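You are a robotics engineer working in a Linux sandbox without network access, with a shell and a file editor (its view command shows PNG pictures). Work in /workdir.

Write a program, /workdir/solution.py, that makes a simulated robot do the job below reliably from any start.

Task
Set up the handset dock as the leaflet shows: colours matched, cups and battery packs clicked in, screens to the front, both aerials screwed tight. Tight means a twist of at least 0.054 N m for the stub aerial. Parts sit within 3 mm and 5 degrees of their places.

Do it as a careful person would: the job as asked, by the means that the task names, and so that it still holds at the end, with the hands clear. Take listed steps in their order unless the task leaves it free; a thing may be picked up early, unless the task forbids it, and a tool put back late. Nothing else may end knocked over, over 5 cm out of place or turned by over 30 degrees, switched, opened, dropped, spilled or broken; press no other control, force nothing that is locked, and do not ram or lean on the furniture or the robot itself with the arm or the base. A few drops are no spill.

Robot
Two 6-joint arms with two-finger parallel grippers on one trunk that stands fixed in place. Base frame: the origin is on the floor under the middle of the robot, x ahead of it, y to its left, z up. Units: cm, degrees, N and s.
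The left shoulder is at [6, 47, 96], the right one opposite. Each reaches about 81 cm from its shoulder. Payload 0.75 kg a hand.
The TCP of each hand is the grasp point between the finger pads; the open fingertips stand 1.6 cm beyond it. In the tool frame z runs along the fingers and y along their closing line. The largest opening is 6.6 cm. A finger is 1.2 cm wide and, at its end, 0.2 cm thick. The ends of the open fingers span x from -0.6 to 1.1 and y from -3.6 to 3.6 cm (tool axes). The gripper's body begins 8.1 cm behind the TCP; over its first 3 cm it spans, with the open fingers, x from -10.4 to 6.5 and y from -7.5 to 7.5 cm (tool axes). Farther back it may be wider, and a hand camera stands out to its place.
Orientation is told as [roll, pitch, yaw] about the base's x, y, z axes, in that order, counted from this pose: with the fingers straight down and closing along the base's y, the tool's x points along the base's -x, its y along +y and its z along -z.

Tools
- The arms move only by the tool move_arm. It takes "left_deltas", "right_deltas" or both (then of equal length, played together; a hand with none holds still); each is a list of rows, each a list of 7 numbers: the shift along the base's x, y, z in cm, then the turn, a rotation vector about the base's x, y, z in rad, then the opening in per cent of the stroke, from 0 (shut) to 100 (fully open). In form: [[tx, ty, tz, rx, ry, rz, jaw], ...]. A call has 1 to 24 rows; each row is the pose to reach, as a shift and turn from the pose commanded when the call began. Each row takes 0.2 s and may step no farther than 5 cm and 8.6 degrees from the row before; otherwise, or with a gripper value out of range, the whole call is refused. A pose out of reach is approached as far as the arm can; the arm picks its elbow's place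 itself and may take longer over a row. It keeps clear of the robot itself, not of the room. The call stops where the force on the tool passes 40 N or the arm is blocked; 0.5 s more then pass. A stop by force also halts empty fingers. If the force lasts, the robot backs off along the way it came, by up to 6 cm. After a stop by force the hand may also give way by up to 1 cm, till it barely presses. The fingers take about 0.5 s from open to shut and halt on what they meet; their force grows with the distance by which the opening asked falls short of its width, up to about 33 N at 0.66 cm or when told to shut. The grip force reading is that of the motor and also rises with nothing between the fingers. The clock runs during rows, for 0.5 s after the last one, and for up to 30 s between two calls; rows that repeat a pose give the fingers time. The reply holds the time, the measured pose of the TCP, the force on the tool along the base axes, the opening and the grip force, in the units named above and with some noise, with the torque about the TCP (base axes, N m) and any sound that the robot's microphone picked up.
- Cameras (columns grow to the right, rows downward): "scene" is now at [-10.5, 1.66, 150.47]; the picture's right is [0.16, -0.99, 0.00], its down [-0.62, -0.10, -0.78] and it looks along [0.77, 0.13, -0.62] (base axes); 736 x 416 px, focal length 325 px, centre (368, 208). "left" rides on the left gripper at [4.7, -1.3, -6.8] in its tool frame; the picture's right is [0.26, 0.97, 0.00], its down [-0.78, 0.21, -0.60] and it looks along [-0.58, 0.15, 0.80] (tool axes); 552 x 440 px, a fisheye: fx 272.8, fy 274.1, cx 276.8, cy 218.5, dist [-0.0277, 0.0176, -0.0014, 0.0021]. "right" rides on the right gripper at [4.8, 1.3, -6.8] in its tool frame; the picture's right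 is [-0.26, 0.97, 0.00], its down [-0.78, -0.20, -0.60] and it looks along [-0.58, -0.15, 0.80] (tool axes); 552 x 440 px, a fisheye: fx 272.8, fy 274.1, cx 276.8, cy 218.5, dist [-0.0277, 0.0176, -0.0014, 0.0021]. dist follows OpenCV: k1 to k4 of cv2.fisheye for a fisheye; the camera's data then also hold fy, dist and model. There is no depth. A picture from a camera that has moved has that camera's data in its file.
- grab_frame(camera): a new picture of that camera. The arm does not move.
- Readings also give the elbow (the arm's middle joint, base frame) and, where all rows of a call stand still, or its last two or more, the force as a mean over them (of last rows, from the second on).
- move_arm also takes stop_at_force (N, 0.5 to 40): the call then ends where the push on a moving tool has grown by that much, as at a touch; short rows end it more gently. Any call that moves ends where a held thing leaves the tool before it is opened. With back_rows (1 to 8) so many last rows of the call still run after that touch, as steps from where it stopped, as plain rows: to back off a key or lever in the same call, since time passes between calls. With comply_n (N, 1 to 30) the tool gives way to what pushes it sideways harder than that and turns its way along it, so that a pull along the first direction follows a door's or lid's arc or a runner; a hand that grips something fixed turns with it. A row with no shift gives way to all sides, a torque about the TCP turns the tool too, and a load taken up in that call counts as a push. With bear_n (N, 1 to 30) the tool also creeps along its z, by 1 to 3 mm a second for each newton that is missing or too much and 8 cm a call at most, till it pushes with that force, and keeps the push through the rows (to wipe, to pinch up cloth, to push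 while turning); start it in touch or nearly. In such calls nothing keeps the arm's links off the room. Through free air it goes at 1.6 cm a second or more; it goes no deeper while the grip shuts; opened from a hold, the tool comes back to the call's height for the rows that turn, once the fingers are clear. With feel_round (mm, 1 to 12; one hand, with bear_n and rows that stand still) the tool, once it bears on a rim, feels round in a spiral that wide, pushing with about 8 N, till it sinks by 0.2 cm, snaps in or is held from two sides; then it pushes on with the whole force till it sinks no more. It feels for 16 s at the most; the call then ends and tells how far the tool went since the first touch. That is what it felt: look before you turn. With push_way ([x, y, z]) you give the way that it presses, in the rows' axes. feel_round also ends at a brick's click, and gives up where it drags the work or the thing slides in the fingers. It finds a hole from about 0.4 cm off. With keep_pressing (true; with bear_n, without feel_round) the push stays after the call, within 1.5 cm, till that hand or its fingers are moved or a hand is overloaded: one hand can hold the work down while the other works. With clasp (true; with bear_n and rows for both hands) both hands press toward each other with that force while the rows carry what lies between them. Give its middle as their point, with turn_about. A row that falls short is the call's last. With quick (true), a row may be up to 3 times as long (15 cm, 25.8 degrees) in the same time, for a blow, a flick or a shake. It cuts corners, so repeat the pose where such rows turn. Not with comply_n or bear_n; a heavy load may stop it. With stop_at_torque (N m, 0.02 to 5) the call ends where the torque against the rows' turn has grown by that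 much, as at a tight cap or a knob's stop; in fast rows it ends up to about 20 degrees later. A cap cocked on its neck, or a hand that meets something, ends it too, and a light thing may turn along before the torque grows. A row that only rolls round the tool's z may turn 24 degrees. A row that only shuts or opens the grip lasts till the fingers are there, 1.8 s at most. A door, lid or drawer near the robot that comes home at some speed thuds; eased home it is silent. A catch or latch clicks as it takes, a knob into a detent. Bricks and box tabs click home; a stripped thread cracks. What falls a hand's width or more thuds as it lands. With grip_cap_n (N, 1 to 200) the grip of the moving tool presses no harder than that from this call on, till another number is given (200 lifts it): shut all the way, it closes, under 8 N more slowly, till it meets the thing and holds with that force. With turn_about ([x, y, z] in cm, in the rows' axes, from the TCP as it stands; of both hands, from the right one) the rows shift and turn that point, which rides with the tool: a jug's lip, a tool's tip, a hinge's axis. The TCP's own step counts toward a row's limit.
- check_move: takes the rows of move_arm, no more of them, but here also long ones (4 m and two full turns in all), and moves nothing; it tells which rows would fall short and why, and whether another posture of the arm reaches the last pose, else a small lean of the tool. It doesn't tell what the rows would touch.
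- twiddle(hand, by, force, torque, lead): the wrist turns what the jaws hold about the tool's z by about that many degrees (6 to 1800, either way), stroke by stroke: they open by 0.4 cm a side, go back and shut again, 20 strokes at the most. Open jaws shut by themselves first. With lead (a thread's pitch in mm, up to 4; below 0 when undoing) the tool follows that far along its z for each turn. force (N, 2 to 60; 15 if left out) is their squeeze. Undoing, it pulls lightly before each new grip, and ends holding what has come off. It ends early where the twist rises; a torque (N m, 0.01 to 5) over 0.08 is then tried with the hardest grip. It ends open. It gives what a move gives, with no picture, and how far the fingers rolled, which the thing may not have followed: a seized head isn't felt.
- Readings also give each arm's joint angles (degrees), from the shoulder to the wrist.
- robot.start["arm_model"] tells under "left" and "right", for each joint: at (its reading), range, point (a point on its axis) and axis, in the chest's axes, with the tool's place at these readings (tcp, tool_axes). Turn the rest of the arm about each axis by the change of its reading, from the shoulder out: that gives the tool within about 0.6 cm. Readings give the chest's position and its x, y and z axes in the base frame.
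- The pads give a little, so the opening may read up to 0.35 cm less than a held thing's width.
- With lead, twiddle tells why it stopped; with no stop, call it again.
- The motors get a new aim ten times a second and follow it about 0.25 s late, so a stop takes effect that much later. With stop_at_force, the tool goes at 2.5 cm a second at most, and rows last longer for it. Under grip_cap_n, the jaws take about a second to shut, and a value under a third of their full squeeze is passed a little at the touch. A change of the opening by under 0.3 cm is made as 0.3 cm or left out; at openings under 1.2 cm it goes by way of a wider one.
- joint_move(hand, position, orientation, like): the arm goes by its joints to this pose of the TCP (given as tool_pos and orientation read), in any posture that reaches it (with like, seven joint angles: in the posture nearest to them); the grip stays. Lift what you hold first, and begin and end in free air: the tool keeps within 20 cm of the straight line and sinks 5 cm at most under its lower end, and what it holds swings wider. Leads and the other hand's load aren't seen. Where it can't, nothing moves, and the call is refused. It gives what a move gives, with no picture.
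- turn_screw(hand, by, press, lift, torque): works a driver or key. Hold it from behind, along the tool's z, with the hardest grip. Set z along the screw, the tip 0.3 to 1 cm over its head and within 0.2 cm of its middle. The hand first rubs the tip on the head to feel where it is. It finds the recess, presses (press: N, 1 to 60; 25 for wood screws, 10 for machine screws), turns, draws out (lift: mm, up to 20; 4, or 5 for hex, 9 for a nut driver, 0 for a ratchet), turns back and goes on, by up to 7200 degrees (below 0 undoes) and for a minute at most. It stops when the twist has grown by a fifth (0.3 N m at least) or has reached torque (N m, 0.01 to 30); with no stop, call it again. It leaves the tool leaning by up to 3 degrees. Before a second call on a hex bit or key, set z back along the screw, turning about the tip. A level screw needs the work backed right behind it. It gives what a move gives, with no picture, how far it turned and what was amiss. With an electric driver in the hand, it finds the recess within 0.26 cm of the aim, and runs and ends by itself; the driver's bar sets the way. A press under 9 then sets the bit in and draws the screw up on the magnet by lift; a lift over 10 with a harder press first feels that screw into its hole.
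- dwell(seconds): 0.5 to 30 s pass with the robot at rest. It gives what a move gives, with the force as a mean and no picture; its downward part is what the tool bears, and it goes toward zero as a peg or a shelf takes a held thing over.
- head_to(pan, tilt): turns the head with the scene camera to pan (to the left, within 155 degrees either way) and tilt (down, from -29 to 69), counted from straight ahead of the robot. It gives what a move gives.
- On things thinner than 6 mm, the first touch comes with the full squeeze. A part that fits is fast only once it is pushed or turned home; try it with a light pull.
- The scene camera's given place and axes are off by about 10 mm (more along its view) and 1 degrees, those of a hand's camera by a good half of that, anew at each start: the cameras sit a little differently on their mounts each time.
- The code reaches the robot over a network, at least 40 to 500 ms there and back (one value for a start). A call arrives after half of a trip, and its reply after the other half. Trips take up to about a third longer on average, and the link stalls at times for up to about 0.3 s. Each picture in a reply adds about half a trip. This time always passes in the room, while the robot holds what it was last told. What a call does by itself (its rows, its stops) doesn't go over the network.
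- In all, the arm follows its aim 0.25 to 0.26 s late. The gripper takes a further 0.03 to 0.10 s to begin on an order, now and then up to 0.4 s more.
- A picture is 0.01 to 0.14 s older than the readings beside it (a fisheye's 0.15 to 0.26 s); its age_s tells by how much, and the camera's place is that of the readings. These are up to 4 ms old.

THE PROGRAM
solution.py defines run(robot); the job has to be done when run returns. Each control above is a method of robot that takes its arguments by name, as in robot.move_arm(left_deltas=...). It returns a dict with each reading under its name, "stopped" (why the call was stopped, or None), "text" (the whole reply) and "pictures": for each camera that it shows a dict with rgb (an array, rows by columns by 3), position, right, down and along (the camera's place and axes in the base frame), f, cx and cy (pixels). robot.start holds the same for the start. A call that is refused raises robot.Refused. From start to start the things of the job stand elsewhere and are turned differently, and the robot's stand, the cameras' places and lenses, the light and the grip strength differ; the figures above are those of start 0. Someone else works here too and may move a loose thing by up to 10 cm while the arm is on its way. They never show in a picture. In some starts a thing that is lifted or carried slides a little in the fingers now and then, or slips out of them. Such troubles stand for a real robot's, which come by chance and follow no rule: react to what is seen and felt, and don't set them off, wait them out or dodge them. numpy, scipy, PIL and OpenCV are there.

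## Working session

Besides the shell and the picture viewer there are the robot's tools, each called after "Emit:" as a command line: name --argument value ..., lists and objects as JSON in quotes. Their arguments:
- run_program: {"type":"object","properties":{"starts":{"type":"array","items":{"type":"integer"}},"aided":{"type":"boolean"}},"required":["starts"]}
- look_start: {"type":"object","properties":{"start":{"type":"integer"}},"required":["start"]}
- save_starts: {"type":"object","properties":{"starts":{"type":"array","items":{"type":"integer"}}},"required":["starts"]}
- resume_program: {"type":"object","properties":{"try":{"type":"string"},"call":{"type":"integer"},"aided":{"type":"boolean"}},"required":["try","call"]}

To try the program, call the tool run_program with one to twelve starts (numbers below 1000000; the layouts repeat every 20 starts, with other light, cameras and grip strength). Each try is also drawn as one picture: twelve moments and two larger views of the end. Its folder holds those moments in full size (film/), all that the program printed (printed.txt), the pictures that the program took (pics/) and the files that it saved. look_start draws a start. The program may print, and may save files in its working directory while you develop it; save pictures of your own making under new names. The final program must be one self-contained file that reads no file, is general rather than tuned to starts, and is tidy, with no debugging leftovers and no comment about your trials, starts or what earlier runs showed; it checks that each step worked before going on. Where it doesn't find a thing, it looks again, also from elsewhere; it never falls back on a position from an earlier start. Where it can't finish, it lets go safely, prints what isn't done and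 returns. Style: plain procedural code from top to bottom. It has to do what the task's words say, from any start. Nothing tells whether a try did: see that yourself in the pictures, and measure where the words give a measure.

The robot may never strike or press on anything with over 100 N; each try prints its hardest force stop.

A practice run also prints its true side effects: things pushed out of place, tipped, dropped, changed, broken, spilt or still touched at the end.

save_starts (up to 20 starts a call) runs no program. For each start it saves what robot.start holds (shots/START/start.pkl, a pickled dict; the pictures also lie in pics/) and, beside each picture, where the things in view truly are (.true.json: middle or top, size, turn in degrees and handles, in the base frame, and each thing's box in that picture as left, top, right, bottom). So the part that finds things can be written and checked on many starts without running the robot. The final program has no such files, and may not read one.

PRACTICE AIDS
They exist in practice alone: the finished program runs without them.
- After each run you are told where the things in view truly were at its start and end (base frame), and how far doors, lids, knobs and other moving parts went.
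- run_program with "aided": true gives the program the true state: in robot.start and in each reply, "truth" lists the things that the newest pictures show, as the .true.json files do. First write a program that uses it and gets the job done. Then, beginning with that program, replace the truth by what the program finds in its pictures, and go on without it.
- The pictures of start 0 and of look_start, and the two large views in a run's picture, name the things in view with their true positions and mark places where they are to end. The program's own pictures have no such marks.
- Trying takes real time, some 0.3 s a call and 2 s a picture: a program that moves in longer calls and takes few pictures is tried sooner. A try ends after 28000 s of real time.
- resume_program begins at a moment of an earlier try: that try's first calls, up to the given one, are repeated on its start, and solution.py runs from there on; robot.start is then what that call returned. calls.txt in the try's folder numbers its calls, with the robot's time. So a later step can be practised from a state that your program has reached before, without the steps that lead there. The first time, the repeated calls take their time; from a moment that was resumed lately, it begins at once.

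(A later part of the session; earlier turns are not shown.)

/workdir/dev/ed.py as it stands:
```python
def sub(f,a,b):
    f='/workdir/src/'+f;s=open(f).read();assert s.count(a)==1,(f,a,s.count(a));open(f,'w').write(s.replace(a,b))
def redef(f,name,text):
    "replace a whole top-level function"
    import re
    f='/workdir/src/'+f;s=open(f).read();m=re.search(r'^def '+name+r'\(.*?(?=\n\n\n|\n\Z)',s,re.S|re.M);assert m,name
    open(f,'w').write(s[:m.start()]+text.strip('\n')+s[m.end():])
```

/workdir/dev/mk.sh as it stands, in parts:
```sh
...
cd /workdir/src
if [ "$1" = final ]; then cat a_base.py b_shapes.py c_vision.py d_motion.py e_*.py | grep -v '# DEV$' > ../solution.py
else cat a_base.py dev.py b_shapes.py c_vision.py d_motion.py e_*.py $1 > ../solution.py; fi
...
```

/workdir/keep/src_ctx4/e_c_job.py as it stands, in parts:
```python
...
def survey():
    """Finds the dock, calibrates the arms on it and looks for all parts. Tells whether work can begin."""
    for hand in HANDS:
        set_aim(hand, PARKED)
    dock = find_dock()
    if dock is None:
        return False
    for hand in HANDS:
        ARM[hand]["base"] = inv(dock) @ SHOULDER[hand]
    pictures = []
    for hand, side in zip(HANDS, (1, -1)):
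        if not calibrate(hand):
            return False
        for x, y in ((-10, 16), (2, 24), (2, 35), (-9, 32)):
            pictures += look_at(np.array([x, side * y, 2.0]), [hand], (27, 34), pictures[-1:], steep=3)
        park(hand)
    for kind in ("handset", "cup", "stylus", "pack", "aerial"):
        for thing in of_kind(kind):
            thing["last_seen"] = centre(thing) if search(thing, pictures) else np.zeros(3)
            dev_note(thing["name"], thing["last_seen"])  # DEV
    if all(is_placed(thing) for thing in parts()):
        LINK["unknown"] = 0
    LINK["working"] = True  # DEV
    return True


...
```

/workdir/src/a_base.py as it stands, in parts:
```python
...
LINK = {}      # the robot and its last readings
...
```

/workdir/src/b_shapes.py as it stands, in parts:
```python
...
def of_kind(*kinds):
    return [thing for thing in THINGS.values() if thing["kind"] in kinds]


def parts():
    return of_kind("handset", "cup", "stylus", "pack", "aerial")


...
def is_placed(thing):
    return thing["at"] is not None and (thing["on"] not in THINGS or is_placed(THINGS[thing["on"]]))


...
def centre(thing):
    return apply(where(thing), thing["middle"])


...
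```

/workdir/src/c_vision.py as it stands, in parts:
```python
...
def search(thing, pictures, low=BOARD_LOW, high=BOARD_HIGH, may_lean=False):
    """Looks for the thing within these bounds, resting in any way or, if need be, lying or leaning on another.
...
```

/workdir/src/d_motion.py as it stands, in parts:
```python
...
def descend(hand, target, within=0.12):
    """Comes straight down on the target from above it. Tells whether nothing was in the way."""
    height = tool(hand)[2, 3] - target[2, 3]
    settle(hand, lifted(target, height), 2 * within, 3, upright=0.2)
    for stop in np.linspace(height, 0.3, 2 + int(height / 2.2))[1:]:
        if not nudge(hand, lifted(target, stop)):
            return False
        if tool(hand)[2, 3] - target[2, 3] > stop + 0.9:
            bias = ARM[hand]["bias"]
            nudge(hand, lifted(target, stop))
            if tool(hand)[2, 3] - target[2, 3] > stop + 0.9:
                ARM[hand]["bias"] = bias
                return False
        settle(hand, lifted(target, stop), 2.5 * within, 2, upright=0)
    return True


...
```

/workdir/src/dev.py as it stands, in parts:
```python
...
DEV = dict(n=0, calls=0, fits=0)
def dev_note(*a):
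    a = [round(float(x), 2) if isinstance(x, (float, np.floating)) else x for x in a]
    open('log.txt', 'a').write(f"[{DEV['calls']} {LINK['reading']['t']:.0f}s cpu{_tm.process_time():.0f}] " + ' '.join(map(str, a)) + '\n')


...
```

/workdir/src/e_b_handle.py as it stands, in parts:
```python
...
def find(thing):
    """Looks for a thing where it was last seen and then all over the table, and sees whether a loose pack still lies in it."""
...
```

```bash
cd /workdir; cat src/e_a_plan.py src/e_b_handle.py
```

```text
# ---------------------------------------------------------------- planning grasps

# For each kind: closing axis, width, the point between the pads, how far the fingertips reach past it, and a cost.
GRIPS = dict(
    handset=[(Y, 5.2, (0, 0, z), 0.7, 0.06 * abs(z - 6.5)) for z in (3, 5, 7, 9, 11)],
    cup=[(X, 3.8, (0, y, 2.2), 0.6, 0.3 * abs(y)) for y in (-1.5, 0, 1.5)] + [(X, 3.8, (0, 0, 2.1), 0.1, 0.7)]
    + [(Z, 4.2, (0, y, 2.1), 0.5, 0.7) for y in (-2.85, 2.85)] + [(Y, 6.2, (0, 0, 2.1), 0.6, 1.5)],
    pack=[(Y, 4.2, (1.55, 0, z), 0.65, 0.3 * abs(z)) for z in (-1.5, 0, 1.5)]
    + [(Y, 4.2, (1.15, 0, z), 0.15, 1.0) for z in (-1.5, 1.5)],
    stylus=[(Y, 0.98, (0, 0, 9.0), 0.7, 0.1), (Y, 0.74, (0, 0, 6.8), 0.7, 0.03), (Y, 0.74, (0, 0, 5), 0.7, 0), (Y, 0.74, (0, 0, 6), 0.1, 0.7)],
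    aerial=[(Y, 1.08, (0, 0, z), 0.7, 0.04 * abs(z - 6)) for z in (7.6, 6)] + [(Y, 1.08, (0, 0, 5.5), 0.2, 0.7)])

STROKE_JAW = 2.4


def grasps_of(thing):
    """Tool poses in the thing's axes, with the widths, the openings to come with, and the costs."""
    poses, widths, costs = [], [], []
    for closing, width, point, past, cost in GRIPS[thing["kind"]]:
        for side in (closing, -closing):
            along = np.roll(closing, 1)
            axes = turn(closing, np.arange(0, 360, 15)) @ frame(np.c_[np.cross(side, along), side, along])
            poses += list(shift(*point) @ axes @ shift(-PAD[0], 0, past - FINGER[0, 0]))
            widths, costs = widths + [width] * len(axes), costs + [cost] * len(axes)
    poses, widths = np.array(poses), np.array(widths)
    jaws = np.minimum(widths + 2.4, WIDEST)
    own = hand_room(where(thing) @ poses, jaws, [other for other in placed() if other is thing or rides_on(other, thing["name"])])
    keep = own > 0.25
    return dict(pose=poses[keep], width=widths[keep], jaw=jaws[keep], cost=(costs + (1 - own) ** 2)[keep])


def spins_of(thing):
    """The turns that leave the thing looking the same."""
    return turn(Z, np.arange(0, 360, 15 if thing["is_rod"] else 360))


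def hover_height(thing, poses, tools):
    """How far above these tool poses the fingertips, and the thing in them, are clear of what they work on."""
    top = apply(poses, corners(thing))[..., 2].max(-1)
    return np.maximum(top - apply(tools, FINGER[0, 0] * Z)[..., 2] + 1.5, 4.5)


def rate(hand, thing, tools, jaws, heights, straightest=35):
    """What it costs the hand to work on the thing at these tool poses and come from so far above them."""
    cost = np.full(len(tools), np.inf)
    index = np.flatnonzero(tools[:, 2, 2] < 0.2)
    cost[index] = strain(joints_for(hand, tools[index]), straightest) + 0.15 * (1 + tools[index, 2, 2])
    index = np.flatnonzero(np.isfinite(cost))
    cost[index] += 0.3 * strain(joints_for(hand, lifted(tools[index], heights[index])), 26)
    index = np.flatnonzero(np.isfinite(cost))
    others = [other for other in placed() if other is not thing and not rides_on(other, thing["name"])]
    for some in np.array_split(index, 1 + len(index) // 3000):
        space = hand_room(tools[some], jaws[some], others, KEEP_OUT)
        cost[some] += np.where(space > 0.2, 2 * (1 - space) ** 2, np.inf)
    return cost


def rate_grasps(hand, thing, poses, grasps):
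    """For each pose of the thing and each grasp, the least cost, and the pose spun so as to have it."""
    spun = poses[:, None, None] @ spins_of(thing)[:, None]
    tools = spun @ grasps["pose"]
    shape = tools.shape[:3]
    cost = rate(hand, thing, tools.reshape(-1, 4, 4), np.broadcast_to(grasps["jaw"], shape).ravel(),
                hover_height(thing, spun, tools).ravel()).reshape(shape)
    return cost.min(1), spun[np.arange(len(poses))[:, None], cost.argmin(1), 0]


def free_arcs(hand, aerial, pose, grasps):
    """For each grasp, the widest arc through which the hand can turn the aerial: its anticlockwise end and its width (degrees)."""
    tools = pose @ turn(Z, np.arange(0, 360, 5))[:, None] @ grasps["pose"]
    count = tools.size // 16
    free = rate(hand, aerial, tools.reshape(-1, 4, 4), np.full(count, STROKE_JAW), np.full(count, 4.5)).reshape(72, -1) < 1.6
    runs = np.zeros((144, free.shape[1]), int)
    for k, row in enumerate([*free, *free]):
        runs[k] = row * (runs[k - 1] + 1)
    return 5 * runs.argmax(0), 5 * np.clip(runs.max(0) - 1, 0, 24)


def view_cost(hand, grasps):
    """What it costs to aim a rod's end, which the hand's camera has to see past the fingertips."""
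    end, tips = (point - ARM[hand]["mount"][:3, 3] for point in (inv(grasps["pose"])[:, :3, 3], FINGER[0, 0] * Z))
    clear = np.degrees(np.arctan2(end[:, 0], end[:, 2]) - np.arctan2(tips[0], tips[2]))
    return np.where(clear < 9, 5, 0.012 * np.abs(clear - 22))


def free_stations(thing):
    """Poses in which the thing could be set down on the board for a new grasp, and their costs."""
    poses, costs = [], []
    for up, cost in RESTS[thing["kind"]]:
        if cost is not None:
            yaws = [0] if thing["is_rod"] and up is Z else np.arange(0, 360, 30)
            some = resting(thing, up, grid([-12.5, 0], np.arange(-36, 37, 6.0), yaws))
            keep = (ground_height(apply(some, corners(thing)) * 1.02) == 0).all(1) & (thing_room(thing, some, 2.2) >= 1)
            poses += list(some[keep])
            costs += [cost] * keep.sum()
    return np.array(poses).reshape(-1, 4, 4), np.array(costs)


def plan(thing, goal):
    """The first move on the cheapest way to bring the thing to the goal, setting it down for new grasps if need be.

    Returns the hand, the grasp, the poses to take it from and to, and whether that is the goal; None if there is no way.
    """
    grasps = grasps_of(thing)
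    poses, rest_costs = np.array([where(thing), goal]), np.zeros(2)
    for with_stations in (False, True):
        if with_stations:
            poses, rest_costs = (np.concatenate(pair) for pair in zip((poses, rest_costs), free_stations(thing)))
        costs, spun = (np.stack(column, 1) for column in zip(*[rate_grasps(hand, thing, poses, grasps) for hand in HANDS]))
        costs = costs + grasps["cost"] / 2
        for pose in thing["failed"]:
            costs[:2] += 0.6 * (norm((grasps["pose"] - pose).reshape(-1, 16)) < 0.5)
        costs[1] = 1.5 * costs[1] + 0.8 * grasps["cost"] + 0.4 * (1 + (goal @ grasps["pose"])[:, 2, 2])
        for side, hand in enumerate(HANDS if thing["is_rod"] else ()):
            costs[1, side] += view_cost(hand, grasps)
            if thing["kind"] == "aerial":
                end, width = free_arcs(hand, thing, goal, grasps)
                costs[1, side] += 90 / (width + 1)
                spun[1, side] = goal @ turn(Z, end - 0.2 * width)
        to_go = np.full(len(poses), np.inf)
        to_go[1] = 0
        for _ in range(3 * with_stations):
            onward = (costs + to_go[:, None, None]).min(0)
            to_go[2:] = (costs[2:] + onward).min((1, 2)) + 1.5 + rest_costs[2:]
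        total = costs[0] + costs + (to_go + 0.01 * norm(poses[:, :3, 3] - poses[0, :3, 3]))[:, None, None]
        if total.min() < 2:
            break
    if not np.isfinite(total.min()):
        return None
    stop, side, k = np.unravel_index(total.argmin(), total.shape)
    grasp = {key: value[k] for key, value in grasps.items()}
    dev_note("plan", thing["name"], HANDS[side], "total", total.min(), "pick", costs[0, side, k], "place", costs[stop, side, k], "to", apply(poses[stop], thing["middle"]), poses[stop][2, :3], "grasp", apply(grasp["pose"], PAD), "dir", (spun[0, side, k] @ grasp["pose"])[:3, 2], (spun[stop, side, k] @ grasp["pose"])[:3, 2], np.degrees(joints_for(HANDS[side], spun[stop, side, k] @ grasp["pose"])).round())  # DEV
    return HANDS[side], grasp, spun[0, side, k], spun[stop, side, k], stop == 1


def plan_pinch(handset):
    """How to pinch the standing handset with its pack, or None.

    Returns the hand, its poses (in the handset's axes) to come down in and to pinch in, and the height to come from.
    Where the arm is too short for a square pinch, it comes down askew and the handset leans towards it in its cup.
    """
    leans = np.array([(0, pitch) for pitch in range(-20, 21, 5)] + [(7, pitch) for pitch in (-5, -2.5, 0, 2.5)])
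    rolls = np.arange(-60, 61, 2.5)
    variant, y, z, roll, flip = grid(np.arange(len(leans)), [-0.7, 0, 0.7], [0, 0.3, 0.6, 1.3], rolls, [-90, 90]).T
    lean, pitch = leans[variant.astype(int)].T
    poses = turn(Y, -lean) @ frame(place=np.c_[np.full(len(y), 0.5), y, BAY_MIDDLE + z]) @ turn(X, roll) @ turn(Y, pitch)
    poses = poses @ turn(Z, flip) @ frame(STRAIGHT_DOWN) @ shift(*-PAD)
    tools, jaws = where(handset) @ poses, np.full(len(poses), WIDEST)
    own, heights = hand_room(tools, jaws, [handset] + riders(handset)), hover_height(handset, where(handset), tools)
    to_enter = 0.5 * (pitch / 20) ** 2 + 0.1 * np.hypot(y, z) + np.where((own > 0.25) & (lean == 0), (1 - own) ** 2, np.inf)
    to_pinch = (pitch / 4) ** 2 + 0.5 * (lean / 7) ** 2 + 2 * y ** 2 + np.where((z < 1) & (np.abs(pitch) <= 5), 4 * z ** 2, np.inf)
    to_enter, to_pinch = (np.reshape([cost + rate(hand, handset, tools, jaws, above, 31) for hand in HANDS], (2, -1, 2 * len(rolls)))
                          for cost, above in ((to_enter, heights), (to_pinch, 0 * heights)))
    total = to_enter.min(1) + to_pinch.min(1)
    side, k = np.unravel_index(total.argmin(), total.shape)
    entry, pinch = (k + total.shape[1] * cost[side, :, k].argmin() for cost in (to_enter, to_pinch))
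    dev_note("pinch", handset["name"], HANDS[side], total.min(), "entry", pitch[entry], y[entry], z[entry], "pinch", lean[pinch], pitch[pinch], y[pinch], z[pinch], "roll", roll[k], np.degrees(joints_for(HANDS[side], np.array([lifted(tools[entry], heights[entry]), tools[entry], tools[pinch]]))[:, 2]).round())  # DEV
    return (HANDS[side], poses[entry], poses[pinch], heights[entry]) if np.isfinite(total.min()) else None


# ---------------------------------------------------------------- handling parts

SEARCH_LOW, SEARCH_HIGH = np.array([-22, -50]), np.array([25, 55])     # the part of the table on which lost things are sought


def forget(thing):
    if is_placed(thing):
        thing["last_seen"] = where(thing)
    thing.update(on=None, at=None)
    dev_note("FORGET", thing["name"])  # DEV


def look_for(thing, near):
    """Looks about a place from one side after another till it is clear how the thing lies. Returns the pictures if it was found."""
    pictures, margin = [], 0
    for _ in range(4):
        if margin < 0.25:
            pictures += look_at(np.r_[near, 2], HANDS, (22, 32), pictures)
            low, high = np.clip([near - 14, near + 14], SEARCH_LOW, SEARCH_HIGH) + [[0], [1]]
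            margin = search(thing, pictures, low, high, len(pictures) > 2) if len(pictures) > 1 else 0
            near = centre(thing)[:2] if margin else near
    dev_note("FOUND", thing["name"], near, margin, margin and centre(thing), margin and where(thing)[2, :3])  # DEV
    thing["is_doubtful"] = margin < 0.25
    return pictures if margin else []


def sightings(thing):
    """Looks over the whole table. Returns the likeliest places at which the thing's colour shows, those on the board first."""
    pictures, places = [], []
    for x, y in grid([-12, 8], [-36, -18, 0, 18, 36]):
        pictures += look_at(np.array([x, y, 2.0]), HANDS, (26, 36), pictures[-1:])
    images = [evidence(picture, thing) for picture in pictures]
    for low, high in ((BOARD_LOW, BOARD_HIGH), (SEARCH_LOW, SEARCH_HIGH)):
        for pose, merit in rough_guesses(thing, pictures, images, low, high)[:3]:
            place = apply(pose, thing["middle"])[:2]
            if merit > 0.03 and all(norm(place - other) > 8 for other in places):
                places.append(place)
    return places


def find(thing):
    """Looks for a thing where it was last seen and then all over the table, and sees whether a loose pack still lies in it."""
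    forget(thing)
    last_places = [] if thing["last_seen"] is None else [apply(thing["last_seen"], thing["middle"])[:2]]
    for attempt in range(3):
        for place in sightings(thing) if attempt else last_places:
            pictures = look_for(thing, place)
            for pack in [pack for pack in riders(thing) if pictures and not is_clicked(pack)]:
                before = pack["at"]
                fit(pictures, pack, leeway(0.2, 2), 4)
                pack["at"] = before
                if centre(pack)[2] < ground_height(centre(pack)) or (pack["shown"] > 40 and not is_confirmed(pack)):
                    forget(pack)
            if pictures:
                return True
    return False


def holds(hand, thing):
    return thing["on"] == hand and opening(hand) > min(0.8 * thing["half"].min(), 0.3)


def is_in_place(picture, host):
    """Sees where the dock or a handset on the board lies now. Tells whether nothing speaks against its being about where it was."""
    if host is THINGS["dock"]:
        return track(picture, host, DOCK_LEEWAY) or not is_refuted(host)
    if track(picture, host, SLIDING) is False:
        forget(host)
    return is_placed(host)


def inspect(hand, thing, host=None):
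    """Sees how the thing lies in the fingers, and where the thing lies that is to take it. Tells whether both are about as expected."""
    if not holds(hand, thing):
        return False
    picture = look(hand)
    if track(picture, thing, leeway([0.25, 0.08, 0.25], [1.5, 4, 1.5], tool(hand)[:3, :3]), 3.5) is False:
        return False
    return host is None or is_in_place(picture, host)


def pick(hand, thing, grasp):
    """Takes the thing with this grasp and lifts it. Tells whether the hand then holds it."""
    planned = where(thing) @ grasp["pose"]
    height = hover_height(thing, where(thing), planned)
    park(other_hand(hand))
    if not travel(hand, joints_for(hand, lifted(planned, height)), grasp["jaw"]):
        return False
    for is_down in (False, True):
        if track(look(hand), thing, rest_leeway(thing, where(thing)), 1 if is_down else 3) is False:
            thing["failed"].append(grasp["pose"])
            forget(thing)
            break
        target = min(where(thing) @ spins_of(thing) @ grasp["pose"], key=lambda pose: norm(between(planned, pose)[3:]))
        error = between(planned, target, PAD)
        if norm(error[:3]) > (0.6 if is_down else 1.0) or norm(error[3:]) > 0.2:
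            break
        planned = target
        if not is_down and not descend(hand, lifted(target, 0.1), 0.2):
            thing["failed"].append(grasp["pose"])
            break
        if is_down:
            settle(hand, target, 0.13, 5, upright=0.7)
            grip(hand, 0, grip_cap_n=200)
            if abs(opening(hand) + 0.1 - grasp["width"]) > 0.35:
                thing["failed"].append(grasp["pose"])
                grip(hand, grasp["jaw"])
                break
            error, across = between(target, tool(hand), PAD), tool(hand)[:3, 1]
            error = np.r_[across * (error[:3] @ across), error[3:] - across * (error[3:] @ across)]
            attach(thing, hand, moved(target @ inv(grasp["pose"]), error, apply(target, PAD)))
            ARM[hand]["down"] = -tool(hand)[2, :3] * [1, 0, 1]
            rise(hand, height)
            return True
    dev_note("NOPICK", thing["name"], opening(hand))  # DEV
    rise(hand, planned[2, 3] + height - tool(hand)[2, 3])
    return False


def drag_clear(thing):
    """Draws a thing that lies too close to others for a grasp a little into the open, under the shut fingertips."""
    pose, above = where(thing), centre(thing) + 20 * Z
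    surface = above[2] - cast(present_scene(), above, -Z[None])["depth"][0]
    top = np.r_[above[:2], max(surface, apply(pose, corners(thing))[:, 2].max() - 1)]
    if top[2] > ground_height(top) + 5 or thing_room(thing, pose[None], 5)[0] >= 1:
        return False
    steps = apply(turn(Z, np.arange(0, 360, 30)), 4 * X)
    space = sum(thing_room(thing, frame(place=share * steps) @ pose, 5) for share in (0.3, 1)) + (ground_height(top + 1.6 * steps) >= 0)
    step = shift(*steps[space.argmax()])
    lean, heading, spin = grid([0, 20], np.arange(0, 360, 45), np.arange(0, 360, 30)).T
    tools = shift(*top) @ turn(Z, heading) @ turn(Y, lean) @ turn(Z, spin) @ frame(STRAIGHT_DOWN) @ shift(-PAD[0], 0, -FINGER[0, 0])
    shut, heights = np.zeros(len(tools)), np.full(len(tools), 4.5)
    costs = np.array([sum(rate(hand, thing, some, shut, heights) for some in (tools, step @ tools)) for hand in HANDS])
    if not np.isfinite(costs.min()):
        return False
    side, k = np.unravel_index(costs.argmin(), costs.shape)
    hand, target = HANDS[side], tools[k]
    dev_note("DRAG", thing["name"], hand, top, step[:3, 3], costs.min(), lean[k])  # DEV
    park(other_hand(hand))
    if travel(hand, joints_for(hand, lifted(target, 4.5)), 0) and descend(hand, target, 0.25):
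        for pose in (target, step @ target):
            nudge(hand, pose, -4 * Z, step=0.4)
            dev_note("     dragged", between(pose, tool(hand)), LINK["reading"][hand + "_contact_force"])  # DEV
    rise(hand, 4.5)
    forget(thing)
    return True


def come_down(hand, host, target, height, jaw):
    """Brings the open hand from so far above down to the pose target(), which goes with the host. Tells whether it got there."""
    park(other_hand(hand))
    if not travel(hand, joints_for(hand, lifted(target(), height)), jaw):
        return False
    if not is_in_place(look(hand), host) or not descend(hand, target(), 0.25):
        return False
    settle(hand, target(), 0.2, 4)
    return True


def carry(hand, thing, pose):
    """Brings the held thing over this pose. Tells whether it got there with it."""
    target = pose @ inv(thing["at"])
    height = hover_height(thing, pose, target)
    for share in (1, 1, 0.85, 0.7):
        joints = joints_for(hand, lifted(target, share * height))
        if holds(hand, thing) and np.isfinite(strain(joints, 20)) and travel(hand, joints):
            return holds(hand, thing)
    return False


def let_go(hand, thing, jaw, onto=None):
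    """Eases the hand, opens it and draws it up."""
    nudge(hand, tool(hand), push=np.zeros(3))
    height = hover_height(thing, where(thing), tool(hand))
    attach(thing, onto)
    grip(hand, jaw)
    rise(hand, height)


def put_down(hand, thing, pose, jaw):
    """Sets the held thing, which hangs over this pose, down in it."""
    target = pose @ inv(thing["at"])
    descend(hand, lifted(target, 0.3), 0.25)
    settle(hand, lifted(target, 0.4), 0.2, 3, apply(inv(target), apply(pose, thing["middle"]) * [1, 1, 0]))
    for depth in (0, 0.15, 0.4, 0.7):
        before = tool(hand)[2, 3] - target[2, 3]
        nudge(hand, lifted(target, -depth), push=np.zeros(3))
        dev_part("down", hand, thing, pose)  # DEV
        after = tool(hand)[2, 3] - target[2, 3]
        if after < -0.1 or (depth > 0 and before - 0.03 < after < 0.3):
            break
    was_held = holds(hand, thing)
    let_go(hand, thing, jaw)
    set_pose(thing, shift(*(centre(thing) - apply(pose, thing["middle"])) * [1, 1, 0]) @ pose)
    if not was_held or thing["is_doubtful"]:
        forget(thing)


def set_aside(hand, thing, jaw):
    """Frees the hand: sets the thing down on the board if it is still held, and else notes that it is lost."""
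    dev_note("ASIDE", thing["name"], opening(hand))  # DEV
    poses, costs = free_stations(thing)
    for fall in (0, 0.5, 1, 1.5):
        if holds(hand, thing) and len(poses):
            rated, spun = rate_grasps(hand, thing, lifted(poses, fall), dict(pose=inv(thing["at"])[None], jaw=np.array([jaw])))
            total = costs + rated[:, 0] + 0.2 * norm((spun[:, 0] - where(thing))[:, :3, :3].reshape(-1, 9))
            if np.isfinite(total).any() and carry(hand, thing, spun[total.argmin(), 0]):
                inspect(hand, thing)
                put_down(hand, thing, spun[total.argmin(), 0], jaw)
                if fall:
                    forget(thing)
                return
    forget(thing)
    grip(hand, WIDEST)


def give_up(hand, thing, grasp):
    """Sets the thing aside, so that it can be taken in another way, and makes sure of the dock's place."""
    thing["failed"].append(grasp["pose"])
    set_aside(hand, thing, grasp["jaw"])
    relocate_dock()


def has_stayed(hand, thing, seat, weights, within):
    """Looks, from elsewhere too if need be, whether the thing that was let go is within so many cm of its seat."""
    host, pictures, seen = THINGS[thing["on"]], [look(hand)], None
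    for attempt in range(3):
        if attempt:
            pictures += look_at(centre(thing), [hand], unlike=pictures)
        set_pose(thing, seat())
        track(pictures[-1], host, DOCK_LEEWAY if host["name"] == "dock" else SLIDING)
        if track(pictures[-1], thing, weights):
            seen = where(thing)
            dev_part("LEFT", hand, thing, seat())  # DEV
            if (np.abs(apply(inv(seat()) @ seen, corners(thing)) - corners(thing)) < within).all():
                set_pose(thing, seat())
                return True
    if seen is None:
        forget(thing)
    else:
        attach(thing, None, seen)
    return False


def fetch(thing, goal_of, host=None):
    """Brings a loose thing over its goal in the host. Returns the hand that holds it there, the grasp and the goal, or None."""
    for _ in range(12):
        if not all(other is None or is_placed(other) or find(other) for other in (thing, host)) or goal_of() is None:
            return None
        move = plan(thing, goal_of())
        if move is None:
            if drag_clear(thing):
                continue
            return None
        hand, grasp, start, stop, is_goal = move
        set_pose(thing, start)
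        if not pick(hand, thing, grasp):
            continue
        if not carry(hand, thing, stop) or not inspect(hand, thing, host if is_goal else None):
            give_up(hand, thing, grasp)
        elif is_goal:
            return hand, grasp, stop
        else:
            put_down(hand, thing, stop, grasp["jaw"])
    return None
```

```bash
cd /workdir; cat src/e_bb_seat.py src/e_c_job.py
```

```text
# ---------------------------------------------------------------- seating parts

HOPS = [np.zeros(3)] * 3 + [apply(turn(Z, 140 * k), (0.2 + 0.02 * k) * X) for k in range(9)]     # where to aim, try by try


def socket_error(thing, goal, socket, point=(0, 0, 0)):
    """How far the thing is from its goal, in the socket's axes: the shift at a point of the socket, and the turn."""
    return between(np.eye(4), inv(socket) @ where(thing) @ inv(goal) @ socket, point)


def corners_to_try(hand, socket):
    """The socket's corners, first the one that is nearest to the arm's shoulder."""
    return np.sign(apply(inv(socket), ARM[hand]["base"][:3, 3])[:2]) * np.array([(1, 1), (-1, -1), (1, -1), (-1, 1)])


def slip_in(hand, thing, seat, half, depth, corner, host, firmly, overshoot):
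    """Brings a box-shaped plug into its socket: one corner dips in, slides into the socket's corner, and the rest follows.

    seat() gives the thing's goal and the socket: the middle of its floor, with z up. Tells whether the plug went in.
    """
    outward = np.r_[corner, 0]
    tip = outward * np.r_[half, 0]

    def aim(lean, inset, height):
        goal, socket = seat()
        step = np.r_[height * Z - inset * outward, np.cross(Z, outward / np.r_[half, 1]) * 0.15 * lean]
        return socket @ moved(np.eye(4), step, tip) @ inv(socket) @ goal @ inv(thing["at"])

    def push(lean, inset, height, down, aside):
        socket = seat()[1]
        nudge(hand, aim(lean, inset, height), socket[:3, :3] @ (aside * outward - down * Z), apply(socket, tip), rest=1)
        dev_seat(f"push {lean} {inset} {height:.2f} {down} {aside}", hand, thing, seat, tip)  # DEV

    descend(hand, aim(1, 0.35, depth + 0.7), 0.2)
    if not inspect(hand, thing, host):
        return False
    point = apply(inv(aim(1, 0.35, depth)) @ seat()[1], tip + depth * Z)
    settle(hand, aim(1, 0.35, depth + 0.3), 0.15, 6, point)
    dev_seat("hover", hand, thing, seat, tip)  # DEV
    for height, down in ((depth - 0.05, 0), (depth - 0.3, 0), (depth - 0.35, 2.5)):
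        push(1, 0.35, height, down, 0)
    for aside in firmly * np.array([0.3, 0.6, 1]):
        push(1, 0, depth - 0.45, 3, aside)
        if (socket_error(thing, *seat(), tip)[:2] * corner).max() > overshoot:
            return False
    for lean in (0.5, 0):
        push(lean, 0, depth - 0.5, 3.5, 0.75 * firmly)
    push(0, 0, depth - 0.68, 4, 0)
    return socket_error(thing, *seat())[2] < depth - 0.2


def press_home(hand, thing, seat):
    """Presses the held thing straight down, harder and harder, till it clicks."""
    clicks, righting = LINK["clicks"], np.zeros(6)
    for force in range(7, 32, 4):
        goal, socket = seat()
        target = goal @ inv(thing["at"])
        went = nudge(hand, moved(target, righting, socket[:3, 3]), -force * Z, socket[:3, 3], rest=2)
        dev_seat(f"press {force}", hand, thing, seat)  # DEV
        if LINK["clicks"] > clicks or not went:
            break
        righting[3:] += 0.7 * between(tool(hand), target)[3:]
    return LINK["clicks"] > clicks


def over_seat(thing, seat, height, aside):
    """The tool pose that holds the thing so high over its seat and so far aside."""
    goal, socket = seat()
    return socket @ shift(*(height * Z + aside)) @ inv(socket) @ goal @ inv(thing["at"])


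def sinks_to(hand, thing, seat, height, aside, forces):
    """Lowers the held thing with these pushes (N) in turn. Tells whether it came down to this height over its seat."""
    for force in forces:
        nudge(hand, over_seat(thing, seat, height, aside), -force * Z, where(thing)[:3, 3])
        dev_seat(f"lower {height:.2f} {force}", hand, thing, seat)  # DEV
        if socket_error(thing, *seat())[2] < height + 0.3:
            return True
    return False


def pass_rim(hand, thing, seat, rim):
    """Lowers the held thing past a rim that is so high over its seat on the dock. Tells whether it got by.

    Where it comes down on the rim, the next try makes up for how far off it came, and later ones feel about.
    """
    allowance = np.zeros(3)
    for hop in HOPS:
        dev_note("ATTEMPT", thing["name"], hand, hop, allowance)  # DEV
        descend(hand, over_seat(thing, seat, rim + 0.6, hop + allowance), 0.2)
        if not inspect(hand, thing, THINGS["dock"]):
            return False
        settle(hand, over_seat(thing, seat, rim + 0.35, hop + allowance), 0.1, 6, thing["at"][:3, 3], 0.3)
        dev_seat("hover", hand, thing, seat)  # DEV
        if sinks_to(hand, thing, seat, rim - 0.48, hop + allowance, (0, 1.5, 2 if thing["is_rod"] else 4)):
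            return True
        error = socket_error(thing, *seat())[:3]
        allowance = np.clip(allowance - (error - hop) * [0.7, 0.7, 0], -0.35, 0.35)
        rise(hand, max(rim + 0.8 - error[2], 0.3))
    return False


def lower_into(hand, thing, seat, depth, inside=np.zeros(3)):
    """Lowers the held thing into a socket that is so deep, keeping so far aside once in. Tells whether it went down to the floor."""
    for _ in range(3):
        if not pass_rim(hand, thing, seat, depth):
            break
        if all(sinks_to(hand, thing, seat, height, inside, (0, 3, 7)) for height in np.linspace(depth - 0.5, 0, 2 + int(depth / 1.2))[1:]):
            return sinks_to(hand, thing, seat, 0, np.zeros(3), [4]) or holds(hand, thing)
        if thing["is_rod"] and socket_error(thing, *seat())[2] < depth - 1:
            return True
        rise(hand, depth + 0.8 - socket_error(thing, *seat())[2])
    return False


def set_on_stud(hand, aerial, seat):
    """Lowers the held aerial on to its stud. Tells whether it has dropped into the thread."""
    for _ in range(3):
        if not pass_rim(hand, aerial, seat, STUD_HEIGHT - NUT_HEIGHT):
            break
        sinks_to(hand, aerial, seat, 0.3, socket_error(aerial, *seat())[:3] * [1, 1, 0], [1.5])
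        if not inspect(hand, aerial, THINGS["dock"]):
            break
        error = socket_error(aerial, *seat())
        dev_seat("ON", hand, aerial, seat)  # DEV
        if 0.2 < error[2] < 0.62 and norm(error[:2]) < 0.35:
            return True
        rise(hand, 1)
    return False


def screw_down(hand, aerial, seat, held_at):
    """Turns the aerial that stands on its stud between the fingers, stroke by stroke, and lets go.

    Tells whether it is down on the stud's nut and tight: at the thread's end its twist has stopped three strokes
    running, or the hard grip has slid a whole turn round it, which takes more twist than is asked for.
    """
    home = seat()[1][:3, 3]
    start, width = (value[0] for value in free_arcs(hand, aerial, seat()[0], dict(pose=held_at[None])))
    start = (start + 180) % 360 - 180
    dev_note("arc", start, width)  # DEV

    def angle():
        return np.degrees(between(seat()[0] @ held_at, tool(hand))[5])

    def arc(last, drift=np.zeros(3)):
        shares = np.linspace(0, 1, 2 + int(abs(last - angle()) / 7))
        turns = turn(Z, angle() + shares * (last - angle()))
        return frame(place=np.outer(shares, drift)) @ lifted(seat()[0], THREAD_LENGTH) @ turns @ held_at

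    stops, misses, is_tight, most_turns = 0, 0, False, max(aerial["turns"], THREAD_TURNS) + 1.5
    while not is_tight and misses < 2 and aerial["turns"] < most_turns:
        grip(hand, 0, grip_cap_n=28)
        misses = misses + 1 if opening(hand) < 0.8 else 0
        before, drift = angle(), np.clip(home - seat()[1][:3, 3], -0.6, 0.6) * [1, 1, 0]
        sweep(hand, arc(start - width, drift), -1.5 * Z, stop_at_torque=0.06 + 0.01 * min(stops, 2))
        stops = stops + 1 if "torque" in (LINK["reading"]["stopped"] or "") else 0
        aerial["turns"] += 0 if misses else max(before - angle(), 20) / 360
        dev_note("stroke", before, angle(), 360 * aerial["turns"], stops, LINK["reading"][hand + "_moment"], opening(hand), drift, LINK["reading"][hand + "_finger_force"])  # DEV
        grip(hand, STROKE_JAW)
        picture = dict(look(hand), pinned=True)
        misses += 2 * (not is_in_place(picture, THINGS["dock"]))
        set_pose(aerial, lifted(seat()[0], THREAD_LENGTH * max(1 - aerial["turns"] / THREAD_TURNS, 0)))
        track(picture, aerial, leeway([0.1, 0.1, 0.3], [2, 2, 0.1]))
        is_down = socket_error(aerial, *seat())[2] < 0.25 and not misses
        is_tight = is_down and aerial["turns"] > THREAD_TURNS + (0.1 if stops >= 3 else 1.1)
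        dev_seat("free", hand, aerial, seat)  # DEV
        if not is_tight and misses < 2:
            sweep(hand, arc(start), rest=1)
            settle(hand, arc(start)[-1], 0.2, 2)
    rise(hand, hover_height(aerial, where(aerial), tool(hand)))
    return is_tight


# ---------------------------------------------------------------- the steps

def cup_seat(colour):
    return where(THINGS["dock"]) @ shift(0, BAYS[colour], DOCK_TOP - POCKET_DEPTH)


def handset_seat(colour):
    return cup_seat(colour) @ shift(0, 0, CUP_FLOOR)


def pack_seat(handset, proud=PACK_PROUD):
    """Where the pack lies in the handset; before it is clicked in, it stands proud."""
    return where(handset) @ shift(BAY_FLOOR + proud, 0, BAY_MIDDLE)


def stylus_seat(colour):
    return where(THINGS["dock"]) @ shift(-3.6, BAYS[colour] - 5, DOCK_TOP - HOLE_DEPTH)


def aerial_seat(side):
    return where(THINGS["dock"]) @ shift(*STUDS[side], DOCK_TOP + NUT_HEIGHT)


def fit_cup(colour):
    """Clicks the cup into its pocket."""
    cup, dock = THINGS[colour + " cup"], THINGS["dock"]

    def seat():
        return cup_seat(colour), cup_seat(colour)
    held = fetch(cup, lambda: cup_seat(colour), dock)
    if held is None:
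        return False
    hand, grasp, _ = held
    clicks = LINK["clicks"]
    for corner in corners_to_try(hand, seat()[1]):
        dev_note("ATTEMPT", cup["name"], hand, corner)  # DEV
        if slip_in(hand, cup, seat, np.array([1.9, 3.1]), POCKET_DEPTH, corner, dock, 2.6, 0.6) and LINK["clicks"] == clicks:
            press_home(hand, cup, seat)
        if LINK["clicks"] > clicks:
            let_go(hand, cup, grasp["jaw"], "dock")
            set_pose(cup, cup_seat(colour))
            return True
        rise(hand, 3)
    give_up(hand, cup, grasp)
    return False


def lies_open(handset):
    return where(handset)[2, 0] > 0.99


def set_on_board(handset, up):
    """Sets the handset down at a free spot of the board with this axis up."""
    poses = free_stations(handset)[0]
    poses = poses[poses[:, 2, :3] @ up > 0.9]
    if not len(poses):
        return False
    middles = apply(poses, handset["middle"])
    goal = poses[(np.abs(np.abs(middles[:, 1]) - 27) + 0.3 * norm(middles - centre(handset))
                  + 3 * norm(poses[:, :3, 1] - where(handset)[:3, 1])).argmin()]
    held = fetch(handset, lambda: goal)
    if held is not None:
        put_down(held[0], handset, goal, held[1]["jaw"])
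    return held is not None and is_placed(handset)


def lay_pack(handset):
    """Lays a pack loosely into the handset's bay, which no hand can reach well enough once the handset stands."""
    pack = min((pack for pack in of_kind("pack") if pack["on"] is None),
               key=lambda pack: 10 * len(pack["failed"]) + (norm(centre(pack) - centre(handset)) if is_placed(pack) else 200))
    if not is_placed(pack) and not find(pack):
        return False
    if not (lies_open(handset) and plan(pack, pack_seat(handset))) and not set_on_board(handset, X):
        return False

    def seat():
        return pack_seat(handset, 0), pack_seat(handset, 0) @ turn(Y, 90)
    held = fetch(pack, lambda: pack_seat(handset) if lies_open(handset) else None, handset)
    if held is None:
        return False
    hand, grasp, _ = held
    for corner in corners_to_try(hand, seat()[1]):
        dev_note("ATTEMPT", pack["name"], hand, corner)  # DEV
        if slip_in(hand, pack, seat, np.array([3.02, 1.8]), 1.3 - BAY_FLOOR, corner, handset, 1.0, 1.2):
            let_go(hand, pack, grasp["jaw"], handset["name"])
            return has_stayed(hand, pack, lambda: pack_seat(handset), leeway(0.2, 3), [0.6, 0.35, 0.35])
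        rise(hand, 3)
        if not is_placed(handset):
            break
    give_up(hand, pack, grasp)
    return False


def fit_handset(colour):
    """Stands the handset, with a pack lying in it, in its cup."""
    handset, dock = THINGS[colour + " handset"], THINGS["dock"]
    if not is_placed(handset) and not find(handset):
        return False
    if not riders(handset) and not lay_pack(handset):
        return False

    def seat():
        return handset_seat(colour), handset_seat(colour)
    held = fetch(handset, lambda: handset_seat(colour) if riders(handset) else None, dock)
    if held is None:
        return False
    hand, grasp, _ = held
    if not lower_into(hand, handset, seat, CUP_HEIGHT - CUP_FLOOR, 0.15 * X):
        give_up(hand, handset, grasp)
        return False
    let_go(hand, handset, grasp["jaw"], "dock")
    return has_stayed(hand, handset, lambda: handset_seat(colour), leeway([0.2, 0.15, 0.2], [1, 2, 2]), [1.2, 0.8, 0.6])


def pinch(handset):
    """Pinches the standing handset from front and back. Tells whether its pack has clicked in."""
    if not riders(handset) or (is_refuted(THINGS["dock"]) and not relocate_dock()):
        return False
    move = plan_pinch(handset) if is_placed(handset) or find(handset) else None
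    if move is None or not riders(handset) or where(handset)[2, 2] < 0.9:
        return False
    hand, entry, pose, height = move
    pack, clicks, thickness, level = riders(handset)[0], LINK["clicks"], WIDEST, (where(handset) @ entry)[2, 3] + height
    if come_down(hand, THINGS[handset["on"] or handset["name"]], lambda: where(handset) @ entry, height, WIDEST):
        for depth in (0, 0.4):
            settle(hand, lifted(where(handset) @ pose, -depth), 0.2, 4, upright=1)
            grip(hand, 4.6)
            grip(hand, 0, grip_cap_n=10)
            grip(hand, 0, grip_cap_n=200)
            thickness = opening(hand)
            dev_note("PINCH", thickness, between(where(handset) @ pose, tool(hand), PAD))  # DEV
            grip(hand, 4.6)
            if LINK["clicks"] > clicks or thickness < CLICKED_THICKNESS:
                break
        settle(hand, where(handset) @ entry, 0.5, 1)
        grip(hand, WIDEST)
    rise(hand, level - tool(hand)[2, 3])
    if thickness < CLICKED_THICKNESS - 0.5:
        forget(pack)
        attach(handset, None)
    elif LINK["clicks"] > clicks or thickness < CLICKED_THICKNESS:
        set_pose(pack, pack_seat(handset, 0))
    return is_clicked(pack)


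def click_pack(colour):
    """Clicks the pack into the handset in its cup. If the arm can't do it there, the handset is taken out for it and put back."""
    handset = THINGS[colour + " handset"]
    if not any(is_clicked(pack) for pack in riders(handset)):
        if handset["on"] != "dock" and not persist(fit_handset, colour):
            return False
        if not (pinch(handset) or pinch(handset) or (riders(handset) and set_on_board(handset, Z) and pinch(handset))):
            return False
    return handset["on"] == "dock" or persist(fit_handset, colour)


def fit_stylus(colour):
    """Stands the stylus in its hole."""
    stylus, dock = THINGS[colour + " stylus"], THINGS["dock"]
    held = fetch(stylus, lambda: stylus_seat(colour), dock)
    if held is None:
        return False
    hand, grasp, stop = held
    spin = turn(Z, np.degrees(between(stylus_seat(colour), stop)[5]))

    def seat():
        return stylus_seat(colour) @ spin, stylus_seat(colour)
    if not lower_into(hand, stylus, seat, HOLE_DEPTH):
        give_up(hand, stylus, grasp)
        return False
    let_go(hand, stylus, grasp["jaw"], "dock")
    return has_stayed(hand, stylus, lambda: seat()[0], leeway([0.3, 0.3, 0.4], [3, 3, 0.1]), [1.3, 1.3, 0.6])


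def fit_aerial(side):
    """Sets an aerial on the stud and screws it tight."""
    dock = THINGS["dock"]
    is_taken = any(aerial["on"] == "dock" and norm(centre(aerial) - aerial_seat(side)[:3, 3]) < 8 for aerial in of_kind("aerial"))
    if is_taken or not relocate_dock():
        return False
    aerial = min((aerial for aerial in of_kind("aerial") if aerial["on"] is None),
                 key=lambda aerial: norm(centre(aerial) - aerial_seat(side)[:3, 3]) if is_placed(aerial) else 200)
    held = fetch(aerial, lambda: aerial_seat(side), dock)
    if held is None:
        return False
    hand, grasp, stop = held
    spin = turn(Z, np.degrees(between(aerial_seat(side), stop)[5]))

    def seat():
        return aerial_seat(side) @ spin, aerial_seat(side)
    if not set_on_stud(hand, aerial, seat):
        give_up(hand, aerial, grasp)
        return False
    held_at, aerial["turns"] = inv(aerial["at"]), 0
    attach(aerial, "dock")
    for _ in range(3):
        if screw_down(hand, aerial, seat, held_at):
            set_pose(aerial, seat()[0])
            return True
        relocate_dock()
        if not has_stayed(hand, aerial, lambda: lifted(seat()[0], THREAD_LENGTH / 2), leeway([0.2, 0.2, 0.3], [2, 2, 0.1]), [1, 1, 0.7]):
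            break
        height = hover_height(aerial, seat()[0], seat()[0] @ held_at)
        if not come_down(hand, dock, lambda: lifted(seat()[0], THREAD_LENGTH) @ held_at, height, grasp["jaw"]):
            break
    return False


# ---------------------------------------------------------------- the job

def wake(robot):
    LINK.update(robot=robot, reading=robot.start, clicks=0)
    add_kit()
    dev_wrap(robot)  # DEV
    for hand in HANDS:
        ARM[hand] = dict(base=SHOULDER[hand], offset=np.zeros(6), mount=MOUNT[hand], aim=sensed(hand), astray=True,
                         bias=np.zeros(6), jaw=WIDEST)
        if hand not in robot.start["pictures"]: continue  # DEV
        ARM[hand]["given_mount"] = inv(tool(hand)) @ given_pose(robot.start["pictures"][hand])


def survey():
    """Finds the dock, calibrates the arms on it and looks for all parts. Tells whether work can begin."""
    for hand in HANDS:
        set_aim(hand, PARKED)
    dock = find_dock()
    if dock is None:
        return False
    for hand in HANDS:
        ARM[hand]["base"] = ARM[hand]["stand"] = inv(dock) @ SHOULDER[hand]
    pictures = []
    for hand, side in zip(HANDS, (1, -1)):
        if not calibrate(hand):
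            return False
        for x, y in ((-10, 16), (2, 24), (2, 35), (-9, 32)):
            pictures += look_at(np.array([x, side * y, 2.0]), [hand], (27, 34), pictures[-1:], steep=3)
        park(hand)
    kinds = ("handset", "cup", "stylus", "pack", "aerial")
    margins = [(thing, search(thing, pictures)) for kind in kinds for thing in of_kind(kind)]
    dev_note("survey", *[f"\n   {thing['name']} {margin:.2f} {is_placed(thing) and centre(thing)}" for thing, margin in margins])  # DEV
    LINK["working"] = True  # DEV
    return all(margin >= 0.1 or find(thing) for thing, margin in margins)


def persist(step, *arguments):
    """Tries a step till it is done, but not for ever."""
    return any(step(*arguments) for _ in range(5))


def run(robot):
    steps = [("finding the dock and its parts", survey)]
    for kind, step in (("cup", fit_cup), ("handset", fit_handset), ("handset's pack", click_pack), ("stylus", fit_stylus)):
        steps += [(f"the {colour} {kind}", step, colour) for colour in ("green", "blue", "yellow")]
    steps += [(f"the {side} aerial", fit_aerial, side) for side in STUDS]
    wake(robot)
    dev_resume(robot, steps)  # DEV
    while steps and persist(*steps[0][1:]):
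        dev_step(steps)  # DEV
        steps.pop(0)
    for hand in HANDS:
        park(hand)
    dev_end(steps)  # DEV
    print("Not done: " + ", ".join(step[0] for step in steps) if steps else "The dock is set up.")
```

```bash
cd /workdir; cp -r src keep/src_ctx11; cd dev; python3 - <<'E'
from ed import *
sub('d_motion.py','2 + int(height / 2.2)','2 + int(abs(height) / 2.2)')
sub('e_c_job.py','''    kinds = ("handset", "cup", "stylus", "pack", "aerial")
    margins = [(thing, search(thing, pictures)) for kind in kinds for thing in of_kind(kind)]
    dev_note("survey", *[f"\\n   {thing['name']} {margin:.2f} {is_placed(thing) and centre(thing)}" for thing, margin in margins])  # DEV
    LINK["working"] = True  # DEV
    return all(margin >= 0.1 or find(thing) for thing, margin in margins)
''','''    for kind in ("handset", "cup", "stylus", "pack", "aerial"):
        for thing in of_kind(kind):
            thing["is_doubtful"] = search(thing, pictures) < 0.25
    dev_note("survey", *[f"\\n   {thing['name']} {thing['is_doubtful']} {is_placed(thing) and centre(thing)}" for thing in parts()])  # DEV
    LINK["working"] = True  # DEV
    return all(find(thing) for thing in parts() if thing["is_doubtful"])
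''')
E
cd ..; grep -h -A14 "survey" runs/027_*/log.txt | awk '$3+0>0 && $3+0<0.3' | head -40; cat src/dev.py
```

```text
   pack 2 0.23 [-12.09  17.     0.91] 
   pack 2 0.19 [-12.05  17.01   0.91] 


import pickle as _pk, time as _tm, os as _os
np.set_printoptions(suppress=True, linewidth=220, precision=2)
DEV = dict(n=0, calls=0, fits=0)


def dev_note(*a):
    a = [round(float(x), 2) if isinstance(x, (float, np.floating)) else x for x in a]
    open('log.txt', 'a').write(f"[{DEV['calls']} {LINK['reading']['t']:.0f}s cpu{_tm.process_time():.0f}] " + ' '.join(map(str, a)) + '\n')


def dev_state():
    return dict(ARM={h: dict(a) for h, a in ARM.items()}, things={n: {k: t[k] for k in t if k not in ('low', 'high', 'outline', 'paint', 'tint', 'is_rod', 'planes', 'owner', 'middle', 'half')} for n, t in THINGS.items()},
                link={k: v for k, v in LINK.items() if k not in ('robot', 'reading', 'pattern')}, reading={k: v for k, v in LINK['reading'].items() if k not in ('pictures', 'text', 'truth', 'arm_model')}, calls=DEV['calls'])


def dev_picture(camera, picture):
    DEV['calls'] += 1
    picture['id'] = (DEV['calls'], camera)
    _pk.dump((DEV['calls'], dev_state()), open('states.pkl', 'ab'))


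def dev_fit(pictures, movable, poses, steps):
    DEV['fits'] += 1
    _pk.dump(dict(n=DEV['fits'], pics=[(p.get('id'), p['pose']) for p in pictures], names=[t['name'] for t, _ in movable], prior=[w for _, w in movable], poses=poses, steps=steps, state=dev_state()), open('fits.pkl', 'ab'))
    dev_note('    fit', DEV['fits'], [p.get('id', (0,))[0] for p in pictures], *[f"| {t['name']} {t['support']:.2f} {t['shown']:.0f} {s[:3]} {np.degrees(s[3:]).round(1)}" for (t, _), s in zip(movable, steps)],
             'cam', steps[len(movable), :3], np.degrees(steps[len(movable), 3:]).round(1))
    if len(pictures) == 1 and pictures[0].get('id', (0,))[0] == DEV['calls'] and LINK.get('working'):
        for t, _ in movable:
            dev_truth(t)


_STD = ('tool_pos', 'orientation', 'contact_force', 'mean force', 'moment', 'finger_gap', 'finger_force', 'joint angles', 'elbow', 'joints allow')


def dev_call(name, arguments, reply):
    DEV['calls'] += 1
    odd = [l for l in reply['text'].split('\n') if l and not any(s in l for s in _STD) and not l.startswith(('t:', 'chest', 'head pan', 'truth', 'stops so far'))]
    if odd or reply['stopped']:
        dev_note('  !!', name, reply['stopped'], odd)
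    h = arguments.get('hand') or ('left' if 'left_deltas' in arguments else 'right')
    if 'aim' in ARM.get(h, {}):
        _pk.dump(dict(n=DEV['calls'], h=h, name=name, q=sensed(h), tool=tool(h), bias=ARM[h]['bias'], before=ARM[h]['aim'], rows=arguments.get(h + '_deltas'),
                      F=reply.get(h + '_mean force', reply[h + '_contact_force']), M=reply[h + '_moment'], gap=opening(h), t=reply['t']), open('calls.pkl', 'ab'))


def dev_part(tag, hand, thing, goal, point=(0, 0, 0)):
    e = between(np.eye(4), inv(goal) @ where(thing), point)
    r = LINK['reading']
    dev_note('      ', tag, e[:3], np.degrees(e[3:]).round(1), 'F', np.round(r.get(hand + '_mean force', r[hand + '_contact_force'])), 'M', r[hand + '_moment'], 'gap', opening(hand))


def dev_step(steps):
    dev_note('DONE', steps[0][0])
    _pk.dump((DEV['calls'], len(steps) - 1, dev_state()), open('steps.pkl', 'ab'))


def dev_end(steps):
    dev_note('END', [s[0] for s in steps])
    for hand in HANDS if LINK.get('working') else ():
        pics = look_at(np.array([0, 0, 8.0]), [hand], (30, 38))
        for t in DEV.get('truth') or []:
            dev_note('   final', t['name'], t['centre'] - LINK['origin'], 'yaw', t.get('yaw', 0) + 90, 'tilt', t.get('tilt'))
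        park(hand)


def dev_resume(robot, steps):
    """On a resumed try, takes up the state that was saved at the end of the step with the same clock reading."""
    if robot.start.get('t', 0) < 5:
        return
    import glob
    best = None
    for path in sorted(p for p in glob.glob('/workdir/runs/*/steps.pkl') if p.split('/')[3] >= '022'):
        f = open(path, 'rb')
        try:
            while True:
                n, left, s = _pk.load(f)
                miss = sum(norm(np.subtract(s['reading'][h + '_tool_pos'], robot.start[h + '_tool_pos'])) for h in HANDS) + 0.05 * abs(s['reading']['t'] - robot.start['t'])
                if best is None or miss < best[0]:
                    best = miss, path, n, left, s
        except EOFError:
            pass
    miss, path, n, left, s = best
    ARM.update(s['ARM']); LINK.update(s['link'], robot=robot); DEV['calls'] = n
    dev_note('RESUMED', path, n, miss)
    for name, t in s['things'].items():
        THINGS[name].update(t)
    del steps[:len(steps) - left]


def dev_seat(tag, hand, thing, seat, point=(0, 0, 0)):
    e = socket_error(thing, *seat(), point)
    r = LINK['reading']
    dev_note('      ', tag, e[:3], np.degrees(e[3:]).round(1), 'F', np.round(r.get(hand + '_mean force', r[hand + '_contact_force'])), 'gap', opening(hand))


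def dev_wrap(robot):
    plain = robot.grab_frame

    def grab_frame(camera):
        r = plain(camera=camera)
        DEV['truth'] = r.get('truth')
        return r
    robot.grab_frame = grab_frame
    for t in robot.start.get('truth') or []:
        if t['name'] == 'charging dock' and 'origin' not in LINK:
            LINK['origin'] = np.array([t['centre'][0], t['centre'][1], 75.6])


def dev_truth(thing, tag=''):
    name = {'pack': 'battery pack', 'aerial': 'stub aerial', 'fixture': 'charging dock'}.get(thing['kind'], thing['name'])
    found = [t for t in DEV.get('truth') or [] if t['name'] == name]
    if found and 'origin' in LINK and is_placed(thing):
        t = min(found, key=lambda t: norm(t['centre'] - LINK['origin'] - centre(thing)))
        dev_note('      TRUTH', tag, thing['name'], t['centre'] - LINK['origin'], 'mine-true', centre(thing) - t['centre'] + LINK['origin'], 'yaw', t['yaw'] + 90, 'tilt', t.get('tilt'))
```

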